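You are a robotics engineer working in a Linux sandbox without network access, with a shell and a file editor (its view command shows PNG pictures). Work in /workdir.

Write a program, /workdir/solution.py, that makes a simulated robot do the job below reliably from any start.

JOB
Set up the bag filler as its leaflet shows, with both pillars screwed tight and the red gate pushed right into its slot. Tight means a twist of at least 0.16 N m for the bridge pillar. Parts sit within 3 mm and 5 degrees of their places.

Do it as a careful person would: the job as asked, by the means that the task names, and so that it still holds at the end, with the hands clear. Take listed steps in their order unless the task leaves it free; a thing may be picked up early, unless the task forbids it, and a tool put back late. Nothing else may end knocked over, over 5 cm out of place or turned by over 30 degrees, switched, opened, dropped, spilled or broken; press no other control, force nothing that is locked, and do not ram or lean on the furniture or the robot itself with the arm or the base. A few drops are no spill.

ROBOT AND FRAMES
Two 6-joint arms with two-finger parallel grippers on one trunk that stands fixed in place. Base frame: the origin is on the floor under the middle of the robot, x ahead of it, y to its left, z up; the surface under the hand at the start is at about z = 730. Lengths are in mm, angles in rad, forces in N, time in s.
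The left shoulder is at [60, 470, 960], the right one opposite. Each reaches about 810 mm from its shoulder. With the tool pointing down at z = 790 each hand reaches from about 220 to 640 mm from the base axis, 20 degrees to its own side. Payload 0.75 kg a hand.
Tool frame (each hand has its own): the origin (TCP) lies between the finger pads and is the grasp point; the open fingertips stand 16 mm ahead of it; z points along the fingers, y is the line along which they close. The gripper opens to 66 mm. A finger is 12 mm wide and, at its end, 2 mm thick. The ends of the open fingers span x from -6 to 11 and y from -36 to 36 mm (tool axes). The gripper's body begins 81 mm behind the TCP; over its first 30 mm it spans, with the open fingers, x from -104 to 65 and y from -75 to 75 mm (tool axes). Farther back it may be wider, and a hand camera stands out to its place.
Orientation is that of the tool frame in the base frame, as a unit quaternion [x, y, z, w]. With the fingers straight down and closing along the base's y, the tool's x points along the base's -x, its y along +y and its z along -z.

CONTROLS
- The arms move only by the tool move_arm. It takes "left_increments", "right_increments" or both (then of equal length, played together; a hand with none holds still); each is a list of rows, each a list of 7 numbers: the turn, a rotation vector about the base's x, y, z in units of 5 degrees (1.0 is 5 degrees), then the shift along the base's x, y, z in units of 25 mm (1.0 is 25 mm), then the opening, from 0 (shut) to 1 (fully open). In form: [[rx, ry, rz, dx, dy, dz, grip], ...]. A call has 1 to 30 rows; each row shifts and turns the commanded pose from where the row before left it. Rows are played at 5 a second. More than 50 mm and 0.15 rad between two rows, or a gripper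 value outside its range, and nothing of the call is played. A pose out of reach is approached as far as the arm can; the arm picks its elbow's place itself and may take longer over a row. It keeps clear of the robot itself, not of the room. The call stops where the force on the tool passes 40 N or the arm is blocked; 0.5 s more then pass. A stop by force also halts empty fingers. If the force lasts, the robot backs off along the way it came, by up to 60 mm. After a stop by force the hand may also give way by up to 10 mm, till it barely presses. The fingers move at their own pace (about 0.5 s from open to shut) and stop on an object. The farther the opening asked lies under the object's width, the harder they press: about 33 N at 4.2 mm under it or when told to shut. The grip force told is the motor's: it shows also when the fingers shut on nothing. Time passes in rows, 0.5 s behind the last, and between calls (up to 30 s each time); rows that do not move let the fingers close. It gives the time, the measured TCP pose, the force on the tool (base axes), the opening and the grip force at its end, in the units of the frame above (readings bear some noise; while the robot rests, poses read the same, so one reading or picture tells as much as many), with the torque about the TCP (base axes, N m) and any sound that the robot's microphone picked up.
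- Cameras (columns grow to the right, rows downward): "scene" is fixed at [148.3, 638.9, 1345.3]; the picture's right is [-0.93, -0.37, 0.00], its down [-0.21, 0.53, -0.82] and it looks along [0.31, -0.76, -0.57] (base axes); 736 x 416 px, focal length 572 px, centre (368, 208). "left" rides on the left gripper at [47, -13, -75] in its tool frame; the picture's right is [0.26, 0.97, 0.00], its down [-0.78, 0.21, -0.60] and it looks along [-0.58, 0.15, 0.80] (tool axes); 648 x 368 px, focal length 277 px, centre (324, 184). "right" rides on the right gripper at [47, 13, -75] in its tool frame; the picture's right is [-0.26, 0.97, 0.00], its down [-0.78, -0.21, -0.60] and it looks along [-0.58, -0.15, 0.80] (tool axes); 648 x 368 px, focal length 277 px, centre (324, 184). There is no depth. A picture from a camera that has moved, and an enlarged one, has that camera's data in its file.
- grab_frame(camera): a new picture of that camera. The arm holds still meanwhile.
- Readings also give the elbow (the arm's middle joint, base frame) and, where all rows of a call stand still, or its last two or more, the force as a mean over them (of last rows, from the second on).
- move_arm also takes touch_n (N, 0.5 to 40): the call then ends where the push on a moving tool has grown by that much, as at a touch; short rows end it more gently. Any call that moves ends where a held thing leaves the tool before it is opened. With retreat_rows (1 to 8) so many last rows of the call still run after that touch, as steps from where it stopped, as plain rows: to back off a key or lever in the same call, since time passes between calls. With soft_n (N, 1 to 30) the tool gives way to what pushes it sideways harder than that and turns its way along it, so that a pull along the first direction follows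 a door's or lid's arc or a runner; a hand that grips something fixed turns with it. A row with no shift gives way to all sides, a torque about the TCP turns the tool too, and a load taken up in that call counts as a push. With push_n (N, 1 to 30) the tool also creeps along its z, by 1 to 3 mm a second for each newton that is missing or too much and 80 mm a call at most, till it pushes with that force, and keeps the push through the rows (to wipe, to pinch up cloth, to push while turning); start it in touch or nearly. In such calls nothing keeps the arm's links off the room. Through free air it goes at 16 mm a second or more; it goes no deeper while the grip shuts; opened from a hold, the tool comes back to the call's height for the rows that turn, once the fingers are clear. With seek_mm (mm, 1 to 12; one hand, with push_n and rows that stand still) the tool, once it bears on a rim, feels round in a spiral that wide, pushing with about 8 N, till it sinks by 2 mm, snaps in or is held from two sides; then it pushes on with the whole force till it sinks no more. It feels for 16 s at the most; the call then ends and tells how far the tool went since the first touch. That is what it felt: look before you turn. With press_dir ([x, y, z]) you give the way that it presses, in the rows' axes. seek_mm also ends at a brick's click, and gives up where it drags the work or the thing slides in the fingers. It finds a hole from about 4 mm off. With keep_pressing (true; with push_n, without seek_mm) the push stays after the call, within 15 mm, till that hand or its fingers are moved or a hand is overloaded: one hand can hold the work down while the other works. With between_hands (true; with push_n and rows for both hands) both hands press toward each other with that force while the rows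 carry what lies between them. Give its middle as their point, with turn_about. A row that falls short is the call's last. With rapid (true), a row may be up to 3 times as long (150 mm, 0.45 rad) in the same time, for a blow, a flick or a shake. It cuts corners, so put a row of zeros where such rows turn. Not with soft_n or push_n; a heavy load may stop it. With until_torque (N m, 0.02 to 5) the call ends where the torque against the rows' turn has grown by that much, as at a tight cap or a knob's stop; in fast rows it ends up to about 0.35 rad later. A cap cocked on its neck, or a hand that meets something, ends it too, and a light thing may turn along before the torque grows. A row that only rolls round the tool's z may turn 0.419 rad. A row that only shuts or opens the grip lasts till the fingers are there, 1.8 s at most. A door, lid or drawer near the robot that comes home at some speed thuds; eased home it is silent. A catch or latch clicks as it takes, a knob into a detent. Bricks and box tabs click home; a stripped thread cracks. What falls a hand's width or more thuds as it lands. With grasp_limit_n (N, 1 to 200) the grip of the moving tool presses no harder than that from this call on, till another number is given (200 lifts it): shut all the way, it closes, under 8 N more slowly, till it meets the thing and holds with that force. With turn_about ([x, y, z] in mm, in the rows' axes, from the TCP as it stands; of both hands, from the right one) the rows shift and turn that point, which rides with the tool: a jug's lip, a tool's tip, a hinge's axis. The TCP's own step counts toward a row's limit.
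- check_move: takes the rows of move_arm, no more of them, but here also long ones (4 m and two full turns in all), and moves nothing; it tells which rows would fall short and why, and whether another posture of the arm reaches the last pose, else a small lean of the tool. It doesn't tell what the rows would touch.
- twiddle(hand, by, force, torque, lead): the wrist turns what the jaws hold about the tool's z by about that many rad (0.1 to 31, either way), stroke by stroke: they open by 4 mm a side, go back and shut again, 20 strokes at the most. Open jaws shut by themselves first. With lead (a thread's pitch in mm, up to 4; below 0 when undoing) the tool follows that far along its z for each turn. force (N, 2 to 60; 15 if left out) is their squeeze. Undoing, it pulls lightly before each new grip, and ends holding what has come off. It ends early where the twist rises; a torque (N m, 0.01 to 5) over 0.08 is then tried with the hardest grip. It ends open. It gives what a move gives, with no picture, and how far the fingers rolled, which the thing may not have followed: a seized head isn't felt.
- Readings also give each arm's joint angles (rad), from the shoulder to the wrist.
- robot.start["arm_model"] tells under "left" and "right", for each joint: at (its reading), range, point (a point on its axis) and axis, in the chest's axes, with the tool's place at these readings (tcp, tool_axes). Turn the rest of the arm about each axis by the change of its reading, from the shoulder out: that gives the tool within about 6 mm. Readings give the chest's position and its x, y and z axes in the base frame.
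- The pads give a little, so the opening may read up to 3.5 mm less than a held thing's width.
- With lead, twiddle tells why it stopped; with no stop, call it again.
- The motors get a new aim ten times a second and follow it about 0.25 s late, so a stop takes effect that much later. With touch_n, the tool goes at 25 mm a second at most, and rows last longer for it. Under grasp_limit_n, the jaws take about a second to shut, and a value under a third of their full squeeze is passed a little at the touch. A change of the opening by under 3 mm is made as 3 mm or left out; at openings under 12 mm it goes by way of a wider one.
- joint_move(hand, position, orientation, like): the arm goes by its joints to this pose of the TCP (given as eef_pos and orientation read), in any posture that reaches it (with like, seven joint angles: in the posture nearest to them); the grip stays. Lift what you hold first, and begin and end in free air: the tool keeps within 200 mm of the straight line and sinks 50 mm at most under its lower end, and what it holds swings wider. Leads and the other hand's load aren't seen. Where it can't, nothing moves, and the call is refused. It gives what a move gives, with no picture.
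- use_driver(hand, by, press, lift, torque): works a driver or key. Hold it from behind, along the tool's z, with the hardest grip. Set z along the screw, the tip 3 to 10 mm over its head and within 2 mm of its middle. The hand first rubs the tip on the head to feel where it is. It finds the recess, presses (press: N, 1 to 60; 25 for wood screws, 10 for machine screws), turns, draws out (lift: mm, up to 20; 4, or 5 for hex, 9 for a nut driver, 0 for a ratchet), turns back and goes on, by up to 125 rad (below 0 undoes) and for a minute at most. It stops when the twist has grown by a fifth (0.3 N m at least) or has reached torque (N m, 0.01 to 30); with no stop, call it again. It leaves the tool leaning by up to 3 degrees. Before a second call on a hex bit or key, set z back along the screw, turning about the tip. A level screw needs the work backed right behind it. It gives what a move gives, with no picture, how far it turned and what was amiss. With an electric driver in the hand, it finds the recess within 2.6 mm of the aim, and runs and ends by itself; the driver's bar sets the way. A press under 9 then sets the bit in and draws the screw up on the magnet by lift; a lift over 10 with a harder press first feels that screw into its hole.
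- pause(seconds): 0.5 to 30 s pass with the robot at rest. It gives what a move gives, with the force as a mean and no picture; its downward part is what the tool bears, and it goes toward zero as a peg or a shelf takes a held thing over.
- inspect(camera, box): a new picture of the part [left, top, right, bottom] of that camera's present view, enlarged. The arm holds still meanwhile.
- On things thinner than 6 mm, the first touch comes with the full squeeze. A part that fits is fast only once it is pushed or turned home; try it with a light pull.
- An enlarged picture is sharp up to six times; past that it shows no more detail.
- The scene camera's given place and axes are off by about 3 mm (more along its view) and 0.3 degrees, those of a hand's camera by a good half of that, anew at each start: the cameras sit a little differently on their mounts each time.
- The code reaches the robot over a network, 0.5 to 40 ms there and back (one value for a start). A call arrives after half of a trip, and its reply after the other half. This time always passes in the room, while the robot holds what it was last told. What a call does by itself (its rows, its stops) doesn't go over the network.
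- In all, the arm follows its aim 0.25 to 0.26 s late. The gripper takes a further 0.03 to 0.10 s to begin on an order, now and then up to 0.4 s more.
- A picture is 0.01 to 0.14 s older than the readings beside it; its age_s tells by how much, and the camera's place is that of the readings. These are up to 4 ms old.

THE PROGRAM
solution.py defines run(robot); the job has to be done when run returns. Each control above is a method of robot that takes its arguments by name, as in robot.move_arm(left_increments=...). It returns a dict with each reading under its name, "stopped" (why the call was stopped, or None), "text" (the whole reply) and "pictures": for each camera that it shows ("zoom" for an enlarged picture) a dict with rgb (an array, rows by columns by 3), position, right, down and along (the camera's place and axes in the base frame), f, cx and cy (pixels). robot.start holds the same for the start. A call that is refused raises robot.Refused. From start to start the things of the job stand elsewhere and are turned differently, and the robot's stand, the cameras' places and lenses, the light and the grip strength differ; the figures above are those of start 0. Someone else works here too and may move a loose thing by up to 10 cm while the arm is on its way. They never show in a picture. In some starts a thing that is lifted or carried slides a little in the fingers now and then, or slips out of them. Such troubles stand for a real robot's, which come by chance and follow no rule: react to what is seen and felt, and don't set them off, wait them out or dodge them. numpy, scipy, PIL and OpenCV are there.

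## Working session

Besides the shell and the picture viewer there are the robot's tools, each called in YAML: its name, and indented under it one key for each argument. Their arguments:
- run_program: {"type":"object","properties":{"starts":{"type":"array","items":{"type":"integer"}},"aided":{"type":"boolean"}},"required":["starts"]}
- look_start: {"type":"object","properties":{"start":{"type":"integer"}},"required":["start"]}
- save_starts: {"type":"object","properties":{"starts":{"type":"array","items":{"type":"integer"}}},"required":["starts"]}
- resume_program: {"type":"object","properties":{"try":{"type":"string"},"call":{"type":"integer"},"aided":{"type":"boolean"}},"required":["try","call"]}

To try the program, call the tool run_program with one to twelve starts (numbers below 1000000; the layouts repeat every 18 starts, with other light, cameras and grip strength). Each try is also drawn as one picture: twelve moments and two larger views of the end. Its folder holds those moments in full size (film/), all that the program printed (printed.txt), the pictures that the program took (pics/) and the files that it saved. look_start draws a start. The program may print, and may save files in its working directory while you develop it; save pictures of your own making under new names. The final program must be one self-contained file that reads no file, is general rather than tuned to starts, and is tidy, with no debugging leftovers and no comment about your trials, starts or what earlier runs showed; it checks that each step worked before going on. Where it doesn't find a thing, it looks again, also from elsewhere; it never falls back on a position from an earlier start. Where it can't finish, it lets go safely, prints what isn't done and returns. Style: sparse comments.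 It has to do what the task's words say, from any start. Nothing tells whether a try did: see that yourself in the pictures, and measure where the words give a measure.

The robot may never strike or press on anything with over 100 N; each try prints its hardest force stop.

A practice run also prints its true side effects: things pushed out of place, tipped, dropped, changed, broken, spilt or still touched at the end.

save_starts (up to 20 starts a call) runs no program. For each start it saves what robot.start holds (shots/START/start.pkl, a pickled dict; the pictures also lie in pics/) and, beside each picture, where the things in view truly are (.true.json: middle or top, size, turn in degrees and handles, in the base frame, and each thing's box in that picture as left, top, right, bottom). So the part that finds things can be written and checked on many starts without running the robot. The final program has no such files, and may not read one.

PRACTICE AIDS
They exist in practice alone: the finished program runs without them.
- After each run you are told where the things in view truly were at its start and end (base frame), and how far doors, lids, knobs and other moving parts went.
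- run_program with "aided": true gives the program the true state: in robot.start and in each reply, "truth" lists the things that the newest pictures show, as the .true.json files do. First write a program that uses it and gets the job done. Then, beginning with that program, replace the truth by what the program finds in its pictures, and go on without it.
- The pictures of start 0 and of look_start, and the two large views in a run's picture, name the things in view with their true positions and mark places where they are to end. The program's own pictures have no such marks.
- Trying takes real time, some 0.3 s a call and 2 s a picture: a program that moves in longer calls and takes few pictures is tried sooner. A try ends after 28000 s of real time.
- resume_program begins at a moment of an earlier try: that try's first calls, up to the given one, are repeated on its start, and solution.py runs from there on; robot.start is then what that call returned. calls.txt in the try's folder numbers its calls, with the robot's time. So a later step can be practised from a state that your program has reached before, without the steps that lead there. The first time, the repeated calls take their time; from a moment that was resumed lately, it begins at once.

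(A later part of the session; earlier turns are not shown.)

```bash
cd /workdir && cat plan.py
```

```text
from arm import *
from collections import namedtuple
from functools import lru_cache

PAD = np.array([2.0, 0.0, 8.0])
LIFT = 45.0
Grip = namedtuple("Grip", "point heading width opening")
Stage = namedtuple("Stage", "cost arm grip tool pick place")
GRIPS = dict(pillar=[Grip((0, 0, 62), 0, 24, 44)],
             cup=[Grip((0, 0, 28), 0, 51, 66)] + [Grip((0, side * 24.4, 31), 0, 2, 16) for side in (-1, 1)],
             bridge=[Grip((0, 0, 34), side * np.pi / 2, 46, 64) for side in (-1, 1)],
             gate=[Grip((-33.4, 0, 16), 0, 24, 42)],
             hopper=[Grip((0, side * 40.5, 62), 0, 3, 20) for side in (-1, 1)], cover=[Grip((0, 0, 22.5), 0, 23, 44)])
HAND = [Box(None, (-33, -76, -108), (33, 76, -79)), Box(None, (-12, -76, -79), (18, 76, -71)), Box(None, (33, -28, -100), (66, 28, -70)),
        Box(None, (-112, -28, -150), (-33, 28, -92)), Box(None, (-42, -35, -235), (42, 35, -108))]


def grid(lo, hi, step):
    axes = [np.linspace(a, b, int((b - a) / step) + 2) for a, b in zip(lo, hi)]
    return np.stack(np.meshgrid(*axes), -1).reshape(-1, len(axes))


@lru_cache(None)
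def hand_points(opening):
    points = [P[box.distance(P) > -.1] for box, step in zip(HAND, (11, 9, 11, 16, 24)) for P in [grid(box.lo, box.hi, step)]]
    for z in np.r_[np.arange(-80, -10, 10), np.arange(-14, 17, 6)]:
        lo = np.interp(z, (-62, -44, 0, 16), (-33, -28, -7, -6)), 0
        hi = np.interp(z, (-52, -44, 16), (31, 23, 11)), np.interp(z, (-66, -44, -18, 16), (27, 22, 17, 3))
        P = np.insert(grid(lo, hi, 12), 2, z, axis=1) + EY * opening / 2
        points += [P, P * [1, -1, 1]]
    return np.vstack(points)


@lru_cache(None)
def part_points(name):
    P = grid((-46, -86, 0), (46, 86, 100), 5)
    return P[np.abs(Thing(name, SHAPES[name], np.eye(4)).distance(P)) < 1.8][::2]


def clearance(P, things):
    P = P[P[:, 2] < BOARD_TOP + 290]
    best = 50.0
    for thing in things:
        near = P if thing.name not in LEVELS else P[np.linalg.norm(P - thing.T[:3, 3] - EZ * 35, axis=1) < 125 + best]
        if len(near):
            best = min(best, thing.distance(near).min())
    return best


def tool_on(grip, tilt):
    """The tool's pose in the frame of the part that it grips."""
    return pose(grip.point, aim(grip.heading, tilt)) @ pose(-PAD)


def raised(T, by):
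    return pose(EZ * by) @ T


def strain(arm, T):
    """How awkward a pose, and the way straight up from it, is for an arm; inf if out of reach."""
    T = nudge(T, -arm.offset)
    stretch = np.linalg.norm(raised(T, LIFT)[:3, 3] - T[:3, 2] * arm.hand - arm.shoulder)
    q = arm.joints(T) if stretch < REACH else None
    if q is None or q[4] < .4 or (q < arm.limits[:, 0] + .2).any() or (q > arm.limits[:, 1] - .2).any():
        return np.inf
    return (max(stretch - 545, 0) / 30) ** 2 + .5 * q[3] ** 2 + .15 * q[5] ** 2


def crowding(T, opening, things):
    room = min(clearance(apply(raised(T, by), hand_points(opening)), things) for by in (0, LIFT * .6))
    return (max(11 - room, 0) / 5) ** 2 if room > 3.5 else np.inf


def best_turn(arm, T, thing, grip, tool, things, bound):
    """The easiest way for an arm to be at a part; round ones can be taken from any side."""
    options = [T @ flat(0, 0, 0, a) for a in (np.radians(np.arange(0, 360, 12)) if thing.round else [0])]
    best = bound, None
    for cost, k in sorted((strain(arm, option @ tool), k) for k, option in enumerate(options)):
        if cost >= best[0]:
            break
        cost += crowding(options[k] @ tool, grip.opening, things)
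        if cost < best[0]:
            best = cost, options[k]
    return best


def plan_stage(arms, thing, start, end, things, bound=14.0):
    """The best arm and grip to carry a part from one pose to another without letting go."""
    best = Stage(bound, *[None] * 5)
    for tilt in np.radians(np.arange(0, 43, 6)):
        lean = (tilt / .42) ** 2
        for arm in arms:
            for grip in GRIPS[thing.name]:
                tool = tool_on(grip, tilt)
                first, place = best_turn(arm, end, thing, grip, tool, things, best.cost - lean)
                if place is not None:
                    second, pick = best_turn(arm, start, thing, grip, tool, things, best.cost - lean - first)
                    if pick is not None:
                        best = Stage(lean + first + second, arm, grip, tool, pick, place)
    return best if best.arm else None


def free_spots(thing, board, things):
    """Poses in which a part can be set down on the board."""
    if thing.name == "bridge":
        return [board.T @ flat(-75, 0, 2)]
    if thing.name == "hopper":
        return [board.T @ flat(90, -190, 8)]
    outline_ = part_points(thing.name)[::3] * [1, 1, 0] + EZ * 19
    spots = [board.T @ flat(x, y, 0) for x, y in grid((-115, -225), (115, 225), 20)]
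    return [T for T in spots if clearance(apply(T, outline_), things) > 18.5]


def plan_move(arms, thing, end, board, things):
    """One stage, or two with the part set down between them."""
    direct = plan_stage(arms, thing, thing.T, end, things)
    best = (direct.cost, [direct]) if direct else (24.0, None)
    if best[0] > 5:
        spots = sorted(free_spots(thing, board, things),
                       key=lambda T: max(np.linalg.norm((T[:3, 3] - arm.shoulder)[:2]) for arm in arms))
        tried = []
        for spot in spots:
            if len(tried) < 8 and all(np.linalg.norm(spot[:3, 3] - other) > 35 for other in tried):
                tried.append(spot[:3, 3])
                second = plan_stage(arms, thing, spot, end, things, best[0] - 4)
                first = second and plan_stage(arms, thing, thing.T, spot, things, best[0] - 4 - second.cost)
                if first:
                    best = first.cost + second.cost + 4, [first, second]
    return best


def plan_strokes(arms, seat, things):
    """The arm, the lean and the range of headings with which to screw a pillar down."""
    grip, best = GRIPS["pillar"][0], (np.inf,)
    for tilt in np.radians(np.arange(0, 43, 4)):
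        tool = tool_on(grip, tilt)
        for arm in arms:
            outward = np.arctan2(*(seat[:3, 3] - arm.shoulder)[1::-1]) - yaw_of(seat)
            headings = outward + np.radians(np.arange(85, -86, -10))
            poses = [seat @ flat(0, 0, 0, a) @ tool for a in headings]
            if (tilt / .3) ** 2 >= best[0]:
                continue
            costs = [strain(arm, T) for T in poses]
            costs = [c + crowding(T, 40, things) if c < np.inf else c for c, T in zip(costs, poses)]
            for i in range(len(poses)):
                for j in range(i + 4, len(poses)):
                    sweep = headings[i] - headings[j]
                    cost = (tilt / .3) ** 2 + max(costs[i:j + 1]) + 4 / sweep + sweep * np.sin(tilt)
                    if cost < best[0]:
                        best = cost, arm, tool, headings[i], sweep
    if len(best) == 1:
        raise Trouble("no arm can turn the pillar")
    return best[1:]


def in_reach(arm, T, reach=REACH - 6):
    """The pose, drawn in toward the shoulder if it has to be."""
    w = T[:3, 3] - arm.offset[:3] - rot(-arm.offset[3:]) @ T[:3, 2] * arm.hand - arm.shoulder
    spare = np.sqrt(max(reach ** 2 - w[2] ** 2, 1)) / np.hypot(*w[:2]) - 1
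    return pose(w * [1, 1, 0] * min(spare, 0)) @ T


def plan_route(arm, goal, things):
    """Joint angles up, across and down to a pose, as low as leaves room."""
    start = arm.pose
    points = hand_points(int(arm.width))
    if arm.held:
        points = np.vstack([points, apply(arm.hold, part_points(arm.held.name))])
    ends = [(T[:3, 3], clearance(apply(T, points), things)) for T in (start, goal)]
    best = -np.inf, None
    for z in min(start[2, 3], goal[2, 3]) + np.arange(0, 300, 25):
        corners = [start] + [in_reach(arm, raised(T, z - T[2, 3])) if z > T[2, 3] + 1 else T for T in (start, goal)] + [goal]
        qs, poses = [], []
        for k, (A, B) in enumerate(zip(corners, corners[1:])):
            if k == 1:
                qa, qb = arm.joints_for(A), arm.joints_for(B)
                n = int(max(np.linalg.norm(A[:3, 3] - B[:3, 3]) / 22, np.abs(qb - qa).max() / .11)) + 1
                leg = [qa + (qb - qa) * (1 - np.cos(np.pi * (i + 1) / (n + 1))) / (1 - np.cos(np.pi * n / (n + 1))) for i in range(n)]
            else:
                leg = [arm.joints_for(T) for T in between(A, B, 16)] if A is not B else []
            qs += leg
        poses = [nudge(arm.forward(q), arm.error(q)) for q in qs]
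        spare = min(clearance(apply(T, points), things)
                    - min(18, *(room - 2 + .1 * np.linalg.norm(T[:3, 3] - at) for at, room in ends)) for T in poses)
        if spare > best[0] + .5:
            best = spare, qs
        if spare >= 0:
            break
    if best[0] < -10:
        raise Trouble("the %s arm has no free way" % arm.side)
    return best[1]
```

```bash
cd /workdir && sed -n 1,340p job.py
```

```text
from plan import *
from contextlib import suppress

BASE_ON_BOARD = pose((60, 0, 0))
HOLDERS = dict(pillar=[(100, 155, 0), (100, 215, 0)], hopper=[(90, -190, 8)], gate=[(-44, 228, 12)])
# Each part's place on the base, how deep it goes into what takes it, and from what height it may be let go.
SEATS = dict(cup=((0, 0, BASE_TOP), 7, 3.5), bridge=((0, 0, 82), 17, 3.5), hopper=((0, 0, 108), 12, 3.5), cover=((0, 0, 171), 7, 3))
NOSE, MOUTH, SLOT_DEPTH = np.array([36.4, 0, 0]), np.array([-23.0, 0, 21]), 41.0
LIP, SPAN = grid((-31, -20, 20.7), (-26, 20, 20.7), 4), grid((-11, -56, 31), (11, 56, 31), 5)
LANDING, DIP, ENTRY = -6.5, .15, (1, 1.6, 2.2, 2.9, 3.5, 4, 5.2, 6.5, 8, 9.5, 11, 13)
PITCH, THREAD = 1.25, 5.4
SEATED, TIGHT = .13, .28
OFFSETS = [(0, 0), (0, 0), (.7, 0), (-.7, 0), (0, .7), (0, -.7)]
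COARSE, FINE = (14, 9, 6, 4, 2.5), (6, 4, 2.5)
SURVEY = ([(-130, 190), (0, 190), (-110, 60), (-110, -60), (-130, -190), (0, -190)]
          + [(x, y) for y in (-260, -130, 0, 130, 260) for x in (-190, -60, 70)])


class Job:
    def __init__(self, robot):
        self.robot = robot
        self.arms = [Arm(robot, side) for side in ("left", "right")]
        self.board, self.base, self.cup, self.bridge, self.gate, self.hopper, self.cover, *self.pillars = (
            Thing(name, SHAPES[name]) for name in ("board", "base", "cup", "bridge", "gate", "hopper", "cover", "pillar", "pillar"))
        self.parts = [self.bridge, self.cover, self.gate, self.hopper, self.cup, *self.pillars]
        self.mounted, self.walls, self.stages = {}, [], []
        self.busy, self.blind = self.arms[0], 0

    def things(self, but=None):
        return [t for t in [self.board, self.base, *self.parts] if t.T is not None and t is not but]

    def obstacles(self, but=None):
        return self.things(but) + self.walls

    def loose(self):
        return [part for part in self.parts if part not in self.mounted and part is not self.busy.held]

    def lose(self, part, why):
        part.last, part.T = part.T, None
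        self.mounted.pop(part, None)
        return Trouble("the %s %s" % (part.name, why))

    def home(self, arm):
        """Out of the other hand's way, with the camera on the board."""
        return pose((300, arm.sign * 410, 1010), aim(-arm.sign * 1.3, .45))

    def check(self, arm, reply):
        if reply["stopped"]:
            raise Trouble("the %s arm was stopped: %s" % (arm.side, reply["stopped"]))

    def travel(self, arm, goal):
        if self.busy is not arm:
            self.travel(self.busy, self.home(self.busy))
        self.busy = arm
        route, leg = plan_route(arm, goal, self.obstacles(arm.held)), 6 if arm.held else 30
        for k in range(0, len(route), leg):
            qs = route[k:k + leg]
            self.check(arm, arm.run(qs))
            if arm.slipped:
                raise Trouble("the %s slipped" % arm.held.name)
            if np.linalg.norm(gap(arm.told, arm.forward(qs[-1]))[:3]) > 25:
                raise Trouble("the %s arm is held back" % arm.side)
        if arm.calls > 12:
            arm.sync()

    def wake(self):
        for arm in self.arms:
            arm.go(raised(arm.pose, max(1000 - arm.pose[2, 3], 0)))
            arm.go(self.home(arm), 30)
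            arm.sync()

    # Seeing

    def board_views(self):
        if self.board.T is None:
            pic = Picture(self.robot.start["pictures"]["scene"])
            yield pic, pic.told
        self.travel(self.busy, self.home(self.busy))
        pic = Picture(self.robot.grab_frame(camera="scene")["pictures"]["scene"])
        yield pic, pic.told
        for x, y in ((400, 120), (400, -120), (320, 200), (320, -200), (460, 250), (460, -250)):
            arm = self.arms[int(y < 0)]
            self.travel(arm, in_reach(arm, pose((x, y, 1010), aim(-arm.sign * .4, 0))))
            pic = arm.picture()
            yield pic, arm.pose @ arm.mount

    def find_board(self):
        for pic, told in self.board_views():
            best = .6, None
            for T in likely_places([(pic, told)], self.base, BOARD_TOP, [], 2):
                base = Thing("base", self.base.shape, T)
                fit_thing([(pic, told)], base, [], (8, 8, .1, 1e-3, 1e-3, .08))
                pair = [base, Thing("board", self.board.shape, base.T @ inv(BASE_ON_BOARD))]
                cam, _, share, count = fit_camera([pic], told, pair, pair, (12, 9) + FINE, (15, .04))
                if share > best[0] and count > 150:
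                    turn = rot(EZ * gap(told, cam)[5])
                    at = told[:3, 3] + turn @ (base.T[:3, 3] - cam[:3, 3])
                    best = share, flat(at[0], at[1], BOARD_TOP, yaw_of(turn @ base.T[:3, :3]))
            if best[1] is not None:
                self.move_base(best[1])
                self.board.T, self.blind = best[1] @ inv(BASE_ON_BOARD), 0
                table = Thing("table", [Box(None, (-900, -900, -90), (900, 900, -9))], self.board.T)
                leaflet = Thing("leaflet", [Box(None, (0, -600, -50), (300, 600, 320))], self.board.T @ pose((168, 0, 0), rot(EY * .42)))
                self.walls = [table, leaflet]
                return
        raise Trouble("the board was not found")

    def move_base(self, T):
        self.base.T = T
        for part, seat in self.mounted.items():
            part.T = T @ seat

    def look(self, arm, shaken=False):
        """Takes a picture, and learns from it where the hand, its load and the base are."""
        pic = arm.picture()
        if arm.held:
            arm.held.T = arm.pose @ arm.hold
            if arm.slipped or arm.held is not self.gate or self.gate_depth() < 18:
                self.see_hold(arm, pic)
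        things, guess = self.things(), arm.pose @ arm.mount
        anchors = [self.board] if shaken else [self.board, self.base, *self.mounted]
        for wide in (len(arm.sights) < 2, True):
            cam = slide_to_fit(pic, guess, anchors, things, 40 if not arm.sights else 16) if wide else guess
            cam, H, share, count = fit_camera([pic], cam, anchors, things, COARSE if wide else FINE,
                                              (15, .05) if wide else (4, .015), guess)
            if share > .55 and count > 20:
                true, M = cam @ inv(arm.mount), np.eye(6)
                M[:3, 3:] = np.cross(np.eye(3), cam[:3, 3] - true[:3, 3]).T
                arm.learn(true, M.T @ H @ M)
                self.blind = 0
                break
        else:
            self.blind += share < .4 and count > 60 * share
        if self.blind > 2:
            raise Trouble("the board is not where it was")
        view = pic, arm.pose @ arm.mount
        if arm.held:
            arm.held.T = arm.pose @ arm.hold
        self.follow_base(view, 3 if shaken else .4)
        return view

    def follow_base(self, view, mm):
        before = self.base.T
        riders = [part for part in self.mounted if part not in self.pillars]
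        for spread, needed in ((mm, .55), (8, .7)):
            share, count = fit_thing([view], self.base, self.things(), (spread, spread, 1e-3, 1e-6, 1e-6, spread / 100), riders=riders)
            found = share > needed and count >= 30
            self.move_base(self.base.T if found else before)
            if found or count < 45 * share:
                return

    def side_views(self, part):
        """An enlarged view of a part through the parked hand's camera, if that shows it."""
        arm, hand = self.arms[self.busy is self.arms[0]], self.busy
        if arm.grip < 1 or not arm.sights or arm.nearness(arm.q, arm.epoch).max() < 2.9:
            arm.set_grip(FULL_OPEN)
            self.look(arm)
        cam = arm.pose @ arm.mount
        at = apply(inv(cam), (part.T[:3, 3] + self.base.T[:3, 3] + EZ * 100) / 2)
        half = np.array([120, 68]) * arm.lens.f / at[2]
        corners = arm.lens.project(at) + [-half, half]
        if (corners < 0).any() or (corners > arm.lens.size).any():
            return []
        pic = arm.picture(corners.astype(int).ravel().tolist())
        mask_fingers(pic, inv(hand.pose) @ cam, hand.width)
        cam, _, share, count = fit_camera([pic], cam, [self.base, *self.mounted], self.things(), COARSE, (2, .006))
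        return [(pic, cam)] * int(share > .5 and count > 40)

    def see_hold(self, arm, pic):
        """Finds how the held part lies in the fingers; it may have slid down between them."""
        if arm.width > EMPTY:
            others = [Thing(t.name, t.shape, inv(arm.pose) @ t.T) for t in self.mounted]
            down, fits, views = -arm.pose[2, :3], [(0, arm.hold)], [(pic, arm.mount)]
            if arm.held is self.gate:
                views += [(side, inv(arm.pose) @ cam) for side, cam in self.side_views(self.gate)]
            skew = .03 if arm.gripped < 10 else .004
            for slid, wide in ((0, 1), (0, 3), (9, 2), (18, 2), (27, 2)):
                part = Thing(arm.held.name, arm.held.shape, pose(down * slid) @ arm.hold)
                share, count = fit_thing(views, part, others, (2 * wide, .5, 2 * wide, skew, .04 * wide, skew), apply(inv(arm.hold), PAD))
                doubt = 20 * (slid < 20) if arm.slipped else 15 * (slid > 0) + 3 * (wide > 1)
                fits.append((count * (2 - 1 / max(share, .1)) * (count > 27) - doubt, part.T))
            score, hold = max(fits, key=lambda fit: fit[0])
            if score > 0 or not arm.slipped:
                arm.hold, arm.gripped = hold, arm.width
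                arm.held.T = arm.pose @ hold
                return
        part, arm.held = arm.held, None
        part.T = arm.pose @ arm.hold
        raise self.lose(part, "has left the hand")

    def blueness(self, views, P):
        """How blue the pictures are at these points of the bridge, or nan if they don't show them."""
        P, blue = apply(self.bridge.T, P + EZ * .5), []
        for pic, cam in views:
            uv = pic.project(apply(inv(cam), P))
            seen = (uv > 3).all(1) & (uv < pic.size - 4).all(1) & (pic.sample(pic.blocked, uv[None])[0] == 0)
            for thing in self.things():
                for solid in thing.shape:
                    seen &= ~solid.hides(apply(inv(thing.T), P), apply(inv(thing.T), cam[:3, 3]), -.1)
            rgb = pic.sample(pic.soft, uv[None])[0][seen]
            blue += list(rgb @ TINTS[BLUE] / (rgb.mean(1) + 20))
        return np.median(blue) if len(blue) > 12 else np.nan

    def lip_misplaced(self, views):
        """Whether the bridge's lip is on the other side than it was taken to be."""
        sides = np.array([self.blueness(views, LIP * [side, 1, 1]) for side in (1, -1)])
        here, there = np.nan_to_num(np.clip(sides / np.maximum(self.blueness(views, SPAN), .15), 0, 1), nan=.5)
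        return there > here + .25

    def fit_standing(self, views, part, mm):
        lean = .03 if part is self.bridge else 1e-4
        for again in (False, True):
            found = fit_thing(views, part, self.things(), (mm, mm, min(mm, 3), lean, lean, mm / 70), (0, 0, LEVELS[part.name]))
            if again or part is not self.bridge or not self.lip_misplaced(views):
                return found
            part.T = part.T @ flat(0, 0, 0, np.pi)

    def spot(self, views, part):
        """Searches the pictures for a part that stands somewhere on or by the board."""
        others, best = self.things(), (.55, None)
        guesses = [self.board.T @ pose(p) for p in HOLDERS.get(part.name, [])] + [part.last] * (part.last is not None)
        for T in guesses + likely_places(views, part, BOARD_TOP, others, 4):
            part.T = T
            share, count = self.fit_standing(views, part, 6)
            clear = clearance(apply(part.T, [(0, 0, LEVELS[part.name])]), others[1:]) > 5
            if clear and count > 25 and share > best[0]:
                best = share, part.T
        part.T = best[1]

    def survey(self):
        """Looks over the board, from more and more places, till every part is found."""
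        missing = [part for part in self.parts if part.T is None]
        places, views = [apply(self.board.T, (x, y, 250)) for x, y in SURVEY], []
        if len(missing) == 1 and missing[0].last is not None:
            places.sort(key=lambda at: np.linalg.norm((at - missing[0].last[:3, 3])[:2]))
        for at in places if missing else []:
            arm = self.arms[int(at[1] < 0)]
            self.travel(arm, in_reach(arm, pose(at, aim(-arm.sign * .25, 0))))
            views.append(self.look(arm))
            if len(views) % 3 == 0 and len(views) > len(missing) / 2:
                for part in missing:
                    self.spot(views, part)
                missing = [part for part in missing if part.T is None]
                if not missing:
                    break
        if missing:
            raise Trouble("not found: " + ", ".join(part.name for part in missing))

    def watch(self, arm, part, mm):
        """Looks at a standing part again and takes in where it is now."""
        view, before = self.look(arm), part.T
        share, count = self.fit_standing([view], part, mm)
        if share < .5 or count < 15:
            part.T = before
            raise self.lose(part, "is no longer where it was")
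        moved = gap(part.T, before)
        if np.linalg.norm(moved[:3]) > 9 or np.linalg.norm(moved[3:]) > .15:
            raise Trouble("the %s has moved" % part.name)
        return view

    def notice_moves(self, view):
        for part in self.loose():
            if len(outline(*view, part, self.things())["uv"]) > 30:
                seen = Thing(part.name, part.shape, part.T)
                share, _ = fit_thing([view], seen, self.things(part), (3, 3, 1, .01, .01, .03))
                if share < .3:
                    raise self.lose(part, "is no longer where it was")

    def sits(self, part, seat):
        at = inv(self.base.T @ seat) @ part.T
        turn = np.arccos(min(at[2, 2], 1)) if part.round else np.linalg.norm(rotvec(at[:3, :3]))
        return np.linalg.norm(at[:3, 3]) < 2.5 and turn < .07

    def confirm(self, arm, part, seat):
        """Checks by eye that a part sits at its place."""
        view, best = self.look(arm), (.5, part.T, False)
        for start, mm in ((self.base.T @ seat, 2), (part.T, 2), (part.T, 6)):
            part.T = start
            share, count = fit_thing([view], part, self.things(), np.repeat([mm, mm / 100], 3), (0, 0, LEVELS[part.name]))
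            if share > best[0] and count > 15:
                best = share + .05, part.T, True
        _, part.T, seen = best
        if not seen:
            raise self.lose(part, "is not seen at its place")
        if not self.sits(part, seat):
            raise Trouble("the %s does not sit at its place" % part.name)

    # Carrying

    def vantage(self, arm, T, back=110):
        """A free pose behind T from which the hand's camera shows what is at T."""
        for up in range(0, 200, 20):
            goal = in_reach(arm, raised(T @ pose(-EZ * back), up))
            if clearance(apply(goal, hand_points(66)), self.obstacles()) > 22:
                break
        return goal

    def grasp(self, part, stages):
        self.stages = stages
        _, arm, grip, tool, part.T, _ = stages[0]
        self.travel(arm, self.vantage(arm, part.T @ tool))
        self.notice_moves(self.watch(arm, part, 6))
        arm.set_grip(grip.opening)
        self.travel(arm, raised(part.T @ tool, LIFT))
        self.watch(arm, part, 3)
        arm.settle(raised(part.T @ tool, LIFT), PAD, 2, .02, 8)
        self.check(arm, arm.go(part.T @ tool, 8))
        self.watch(arm, part, 1)
        arm.settle(part.T @ tool, PAD, .8, tall=2)
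        arm.set_grip(0, grasp_limit_n=200)
        if not max(grip.width - 5, EMPTY) < arm.width < grip.width + 4:
            raise Trouble("the fingers missed the %s" % part.name)
        # The fingers centre the part and turn it square.
        off = gap(inv(arm.pose) @ part.T @ tool @ pose(PAD), pose(PAD)) * [1, 0, 1, 0, 1, 0]
        arm.held, arm.hold, arm.gripped = part, nudge(pose(PAD), off) @ inv(tool @ pose(PAD)), arm.width

    def lift(self, arm):
        """Lifts what has been grasped, and puts it back if it slides in the fingers."""
        part, origin, hold = arm.held, arm.held.T, arm.hold
        self.check(arm, arm.go(raised(arm.pose, LIFT - 8), 6))
        self.look(arm)
        if np.linalg.norm(apply(inv(arm.hold), PAD) - apply(inv(hold), PAD)) > 8:
            risen = part.T[2, 3] - origin[2, 3]
            if risen > 12:
                self.set_down(arm, origin)
            else:
                self.check(arm, arm.go(raised(arm.pose, -risen), 4))
                self.release(arm)
                part.T = origin
            raise Trouble("the %s slid in the fingers" % part.name)

    def lower(self, arm, at, end, free_till, point, step=2.5):
        """Goes down along at(height) toward end till the hand is held back, steering a point while it is free."""
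        reached, lag = -arm.miss(at(0), point)[2], 0.0
        for _ in range(int((reached - end) / step * 1.5) + 4):
            if reached <= end or lag > 4.2:
                break
            dq = arm.joints_for(at(reached - step)) - arm.joints_for(at(reached))
            if reached > free_till:
                dq += .5 * arm.trim(arm.miss(at(reached), point), point)
```

```bash
cd /workdir && sed -n 341,670p job.py
```

```text
            self.check(arm, arm.step(dq, learn=False))
            before, reached = reached, -arm.miss(at(0), point)[2]
            lag = .8 * lag + step - (before - reached)
        return reached

    def put(self, arm, seat, depth, enough):
        """Lowers the held part to a pose in the base's frame, of which the last depth is a close fit."""
        def at(height):
            return pose((*offset, height)) @ self.base.T @ seat @ inv(arm.hold)

        def foot():
            return apply(arm.hold, (0, 0, 0))

        offset = 0, 0
        self.travel(arm, at(max(depth + 22, LIFT - 10)))
        self.look(arm)
        for offset in OFFSETS:
            self.check(arm, arm.go(at(depth + 14), 6))
            arm.settle(at(depth + 14), foot(), 1.5, .012, 5)
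            self.lower(arm, at, depth + 8, 0, foot())
            self.look(arm)
            self.lower(arm, at, -6, depth + .5, foot())
            self.look(arm)
            if -arm.miss(at(0), foot())[2] < enough:
                return
            arm.relax()
        raise Trouble("the %s does not go in" % arm.held.name)

    def release(self, arm):
        arm.relax()
        part, arm.held = arm.held, None
        part.T = arm.pose @ arm.hold
        arm.set_grip(self.stages[0].grip.opening)
        self.check(arm, arm.go(in_reach(arm, raised(arm.pose, LIFT - 5), REACH + 6), 8))

    def set_down(self, arm, T):
        part = arm.held
        self.put(arm, inv(self.base.T) @ T, 12 * (part.name in ("hopper", "pillar")), 3.5)
        self.release(arm)
        part.T = T
        self.watch(arm, part, 4)

    def set_aside(self, arm):
        """Stands the held part on the nearest free spot that the hand can get to."""
        part, things = arm.held, self.obstacles(arm.held)
        for spot in sorted(free_spots(part, self.board, things), key=lambda T: np.linalg.norm(T[:2, 3] - part.T[:2, 3])):
            T = best_turn(arm, spot, part, self.stages[0].grip, inv(arm.hold), things, 8)[1]
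            if T is not None:
                return self.set_down(arm, T)
        self.set_down(arm, self.stages[0].pick)

    def bring(self, part, seat):
        """Gets a part into a hand that can take it to its seat; gives that arm."""
        if self.busy.held and strain(self.busy, self.stages[0].place @ inv(self.busy.hold)) > strain(
                self.busy, self.stages[0].place @ self.stages[0].tool) + 2:
            self.set_aside(self.busy)
        for last_leg in (False, True):
            if not self.busy.held:
                end, things = self.base.T @ seat, self.obstacles(part)
                direct = last_leg and plan_stage(self.arms, part, part.T, end, things, 24)
                stages = [direct] if direct else plan_move(self.arms, part, end, self.board, things)[1]
                if not stages:
                    break
                self.grasp(part, stages)
                self.lift(self.busy)
            if len(self.stages) == 1:
                return self.busy
            self.set_down(self.busy, self.stages[0].place)
        raise Trouble("no arm can carry the %s to its place" % part.name)

    # The leaflet's steps

    def prepare(self):
        self.find_board()
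        self.survey()

    def mount(self, part, place, depth, enough):
        if not self.sits(part, pose(place)):
            arm = self.bring(part, pose(place))
            seat = flat(*place, yaw_of(inv(self.base.T) @ self.stages[0].place) if part.round else 0)
            self.put(arm, seat, depth, enough)
            self.release(arm)
            self.confirm(arm, part, seat)
        self.mounted[part] = inv(self.base.T) @ part.T

    def gate_depth(self):
        """How far the gate's nose is in the slot, or -inf if the gate is elsewhere."""
        T = inv(self.bridge.T) @ self.gate.T
        x, (_, y, z) = (apply(T, NOSE) - MOUTH)[0], apply(T, (-33.4, 0, 0)) - MOUTH
        return x if self.bridge in self.mounted and abs(y) < 16 and -8 < z < 16 and -12 < x < 50 else -np.inf

    def gate_hand(self, arm, depth, lift=0.0):
        """The hand's pose along the gate's way in. The nose comes down on the lip; the corner away from the arm
        goes in first and is led against its wall, which brings the other corner in line."""
        side = np.interp(depth, (ENTRY[0], 3.5, 6, 13), (4.3, -3, -3, -.5)) * arm.sign
        yaw = np.interp(depth, (4, 7, 10, 13), (.135, .08, .04, .01)) * arm.sign
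        dip = np.interp(depth, (LANDING, -4.5, 3.5, 10, 13), (DIP, .12, .09, .04, .025))
        gate = self.bridge.T @ pose(MOUTH + [depth, side, lift], rot(EZ * yaw) @ rot(EY * dip) @ rot(EX * yaw / 7)) @ pose(-NOSE)
        # The hand keeps its pitch; the gate pivots in the fingers, which holds the nose down.
        return gate @ inv(arm.hold) @ pose(PAD, rot(arm.hold[:3, 1] * (DIP - dip))) @ pose(-PAD)

    def enter_slot(self, arm):
        def above(lift):
            return self.gate_hand(arm, LANDING - lift / 4, lift)

        self.travel(arm, self.gate_hand(arm, -20, 28))
        self.look(arm)
        self.check(arm, arm.go(above(13), 5))
        self.look(arm)
        arm.settle(above(13), apply(arm.hold, NOSE), 1.2, .012, 4)
        self.lower(arm, above, 1.2, 0, apply(arm.hold, NOSE), 2)
        depth = LANDING
        for _ in range(10):
            A, B = (self.gate_hand(arm, d) for d in (min(depth, ENTRY[0] - 1.7), min(depth + 1.7, ENTRY[0])))
            self.check(arm, arm.lead(A, B, self.bridge.T, PAD, (0, .5, .6, .4, 0)))
            depth = max(depth, min(depth + 1.7, ENTRY[0]) - arm.miss(B, PAD)[:3] @ self.bridge.T[:3, 0])
            if depth > ENTRY[0] - .3:
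                break
        for a, b in zip(ENTRY, ENTRY[1:]):
            self.check(arm, arm.lead(self.gate_hand(arm, a), self.gate_hand(arm, b), self.bridge.T, PAD, (0, 0, .6, .3, 0)))
        arm.relax()
        self.look(arm, shaken=True)
        if self.gate_depth() < 4:
            raise Trouble("the gate does not go into its slot")

    def push_gate(self, arm):
        """Pushes the gate in till it stops. Where it binds, the hand eases off and lines up again, a little higher or lower."""
        def at(depth):
            return self.bridge.T @ pose(MOUTH - NOSE + [depth, .5 * arm.sign, rise]) @ inv(arm.hold)

        def reached():
            return -arm.miss(at(0), PAD)[:3] @ self.bridge.T[:3, 0]

        for rise in (0, -1, .7, -2):
            lag = 0.0
            for k in range(30):
                depth, step = reached(), 2.5 * (k > 2)
                if lag > 4.5 or depth > SLOT_DEPTH + 1.5:
                    break
                self.check(arm, arm.lead(at(depth), at(depth + step), self.bridge.T, PAD, (0, .5, .6, .5, .3), k < 3))
                lag = max(.8 * lag + step - (reached() - depth), 0)
            arm.relax()
            self.look(arm, shaken=True)
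            if reached() > SLOT_DEPTH - 1.7:
                break

    def slide_gate(self):
        seat = self.mounted[self.bridge] @ pose(MOUTH - NOSE + EX * SLOT_DEPTH)
        if not self.sits(self.gate, seat):
            if self.gate_depth() > 3 and not self.busy.held:
                stage = plan_stage(self.arms, self.gate, self.gate.T, self.base.T @ seat, self.obstacles(self.gate), 24)
                if not stage:
                    raise Trouble("no arm reaches the gate")
                self.grasp(self.gate, [stage])
            else:
                handle = pose(GRIPS["gate"][0].point)
                self.enter_slot(self.bring(self.gate, seat @ handle @ pose(R=rot(EY * DIP * 1.3)) @ inv(handle)))
            arm = self.busy
            self.push_gate(arm)
            self.release(arm)
            self.confirm(arm, self.gate, seat)
        self.mounted[self.gate] = inv(self.base.T) @ self.gate.T

    def set_pillar(self, y):
        place = 0, y, BASE_TOP + THREAD
        on_stud = [p for p in self.pillars if p in self.mounted and abs(self.mounted[p][1, 3] - y) < 9]
        if not on_stud:
            at_hand = [p for p in self.pillars if p is self.busy.held or self.sits(p, pose(place))]
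            on_stud = at_hand or sorted((p for p in self.pillars if p not in self.mounted), key=lambda p: plan_move(
                self.arms, p, self.base.T @ pose(place), self.board, self.obstacles(p))[0])
            self.mount(on_stud[0], place, STUD_TOP - BASE_TOP - THREAD, 2)
        self.screw(on_stud[0], pose((0, y, BASE_TOP)))

    def screw(self, pillar, stud):
        arm, tool, heading, sweep = plan_strokes(self.arms, self.base.T @ stud, self.obstacles(pillar))

        def hand(turned, press=0.0):
            return self.base.T @ stud @ flat(0, 0, self.mounted[pillar][2, 3] - BASE_TOP - press, heading - turned) @ tool

        def swing(a, b, press=0.0):
            angles = np.linspace(a, b, int(abs(b - a) / .11) + 2)[1:]
            qs = [arm.joints_for(hand(angle, press)) for angle in angles]
            self.check(arm, arm.play(arm.trace(qs, arm.joints_for(hand(a, press)) if press else None)))

        self.travel(arm, raised(hand(sweep), LIFT))
        arm.set_grip(40)
        self.look(arm)
        arm.settle(raised(hand(sweep), LIFT), PAD, 2, .02, 8)
        self.check(arm, arm.go(hand(sweep), 8))
        self.look(arm)
        swing(sweep, sweep / 2)
        self.look(arm)
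        turned, wanted, whole_thread = 0.0, TIGHT, THREAD / PITCH * 2 * np.pi
        while True:
            swing(sweep if turned else sweep / 2, 0)
            height = self.pillar_height(arm, pillar, stud)
            arm.settle(hand(0), PAD, 1, .02, 5)
            if height < .3 or turned > whole_thread:
                twist = self.tighten(arm, hand, wanted, min(sweep, .75))
                if twist >= wanted:
                    break
                wanted = max(wanted - .02 * (twist > SEATED), TIGHT - .06)
                arm.go(hand(0))
                arm.settle(hand(0), PAD, 1, .02, 5)
            if turned > 1.7 * whole_thread:
                raise Trouble("the pillar does not come tight")
            # A light grip slips on a seated pillar instead of dragging the base round.
            arm.set_grip(0, grasp_limit_n=12)
            if arm.width < 18:
                raise self.lose(pillar, "is no longer on its stud")
            swing(0, sweep, 3)
            arm.relax()
            arm.set_grip(40)
            turned += sweep
        self.check(arm, arm.go(raised(arm.pose, LIFT - 5), 8))
        if self.pillar_height(arm, pillar, stud) > 1.5:
            raise Trouble("the pillar is not screwed right down")
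        self.mounted[pillar] = stud

    def pillar_height(self, arm, pillar, stud):
        """How far a pillar still stands over the base."""
        view, height = self.look(arm, shaken=True), self.mounted[pillar][2, 3] - BASE_TOP
        seen = Thing("pillar", pillar.shape, self.base.T @ stud @ pose(EZ * height))
        share, _ = fit_thing([view], seen, self.things(pillar), (.5, .5, 2, .005, .005, .005), (0, 0, 60))
        if share > .5:
            height = float(np.clip(seen.T[2, 3] - BOARD_TOP - BASE_TOP, 0, THREAD + 1))
        self.mounted[pillar] = stud @ pose(EZ * height)
        return height

    def twist(self, arm):
        return -arm.moment @ arm.pose[:3, 2]

    def tighten(self, arm, hand, wanted, most):
        """Turns on in small steps with the full grip; gives the twist that the pillar stood."""
        arm.set_grip(0, grasp_limit_n=200)
        twists, best, turned, last = [0.0], 0.0, 0.0, arm.joints_for(hand(0))
        while best < wanted and turned < most:
            turned += .045 if len(twists) > 1 and twists[-1] < SEATED else .015
            q = arm.joints_for(hand(turned, min(len(twists), 3)))
            self.check(arm, arm.step(q - last, learn=False))
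            twists.append(self.twist(arm))
            best, last = max(best, np.mean(twists[-2:])), q
        arm.relax()
        arm.set_grip(40)
        return best

    # Getting over troubles

    def back_off(self, arm):
        """Takes the hand, with what it still holds, out of whatever it is in."""
        arm.relax()
        if arm.held and arm.width > EMPTY:
            arm.held.T = arm.pose @ arm.hold
            for _ in range(2):
                if arm.held is self.gate and -6 < self.gate_depth() < 12:
                    arm.go(pose(-self.bridge.T[:3, 0] * (self.gate_depth() + 14)) @ arm.pose, 4)
                    self.gate.T = arm.pose @ arm.hold
            if arm.held is self.gate and self.gate_depth() > 4:
                return self.release(arm)
        elif arm.grip == 0:
            arm.set_grip(arm.width + 16)
            if arm.held:
                part, arm.held = arm.held, None
                part.T = arm.pose @ arm.hold
                self.lose(part, "has left the hand")
        arm.go(in_reach(arm, raised(arm.pose, np.clip(1020 - arm.pose[2, 3], 0, LIFT - 10))), 7)

    def recover(self, afresh):
        arm = self.busy
        self.back_off(arm)
        if self.board.T is None:
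            return
        if self.blind > 1:
            for part in self.loose():
                part.T = None
            self.find_board()
        if arm.held:
            self.look(arm, shaken=True)
            if afresh:
                self.set_aside(arm)
        self.survey()

    def attempt(self, step, *args, tries=9):
        for k in range(tries):
            try:
                if k:
                    self.recover(afresh=k % 3 == 0)
                return step(*args)
            except (Trouble, self.robot.Refused) as trouble:
                last = trouble
        raise Trouble(last)

    def finish(self):
        if self.busy.held:
            self.set_aside(self.busy)
        self.travel(self.busy, self.home(self.busy))

    def give_up(self):
        for action in (lambda: self.back_off(self.busy), self.finish, self.finish):
            with suppress(Trouble, self.robot.Refused):
                action()

    def steps(self):
        return [("finding the parts", self.prepare),
                ("the right pillar", self.set_pillar, -STUD_Y),
                ("the left pillar", self.set_pillar, STUD_Y),
                ("the cup", self.mount, self.cup, *SEATS["cup"]),
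                ("the bridge", self.mount, self.bridge, *SEATS["bridge"]),
                ("the gate", self.slide_gate),
                ("the hopper", self.mount, self.hopper, *SEATS["hopper"]),
                ("the cover", self.mount, self.cover, *SEATS["cover"]),
                ("clearing the hands", self.finish)]


def run(robot):
    job = Job(robot)
    steps = job.steps()
    try:
        job.attempt(job.wake)
        while steps:
            job.attempt(*steps[0][1:])
            steps.pop(0)
        print("The bag filler is set up.")
    except Trouble as trouble:
        print("Not done: %s (%s)." % (", ".join(step[0] for step in steps[:-1] or steps), trouble))
        job.give_up()
```

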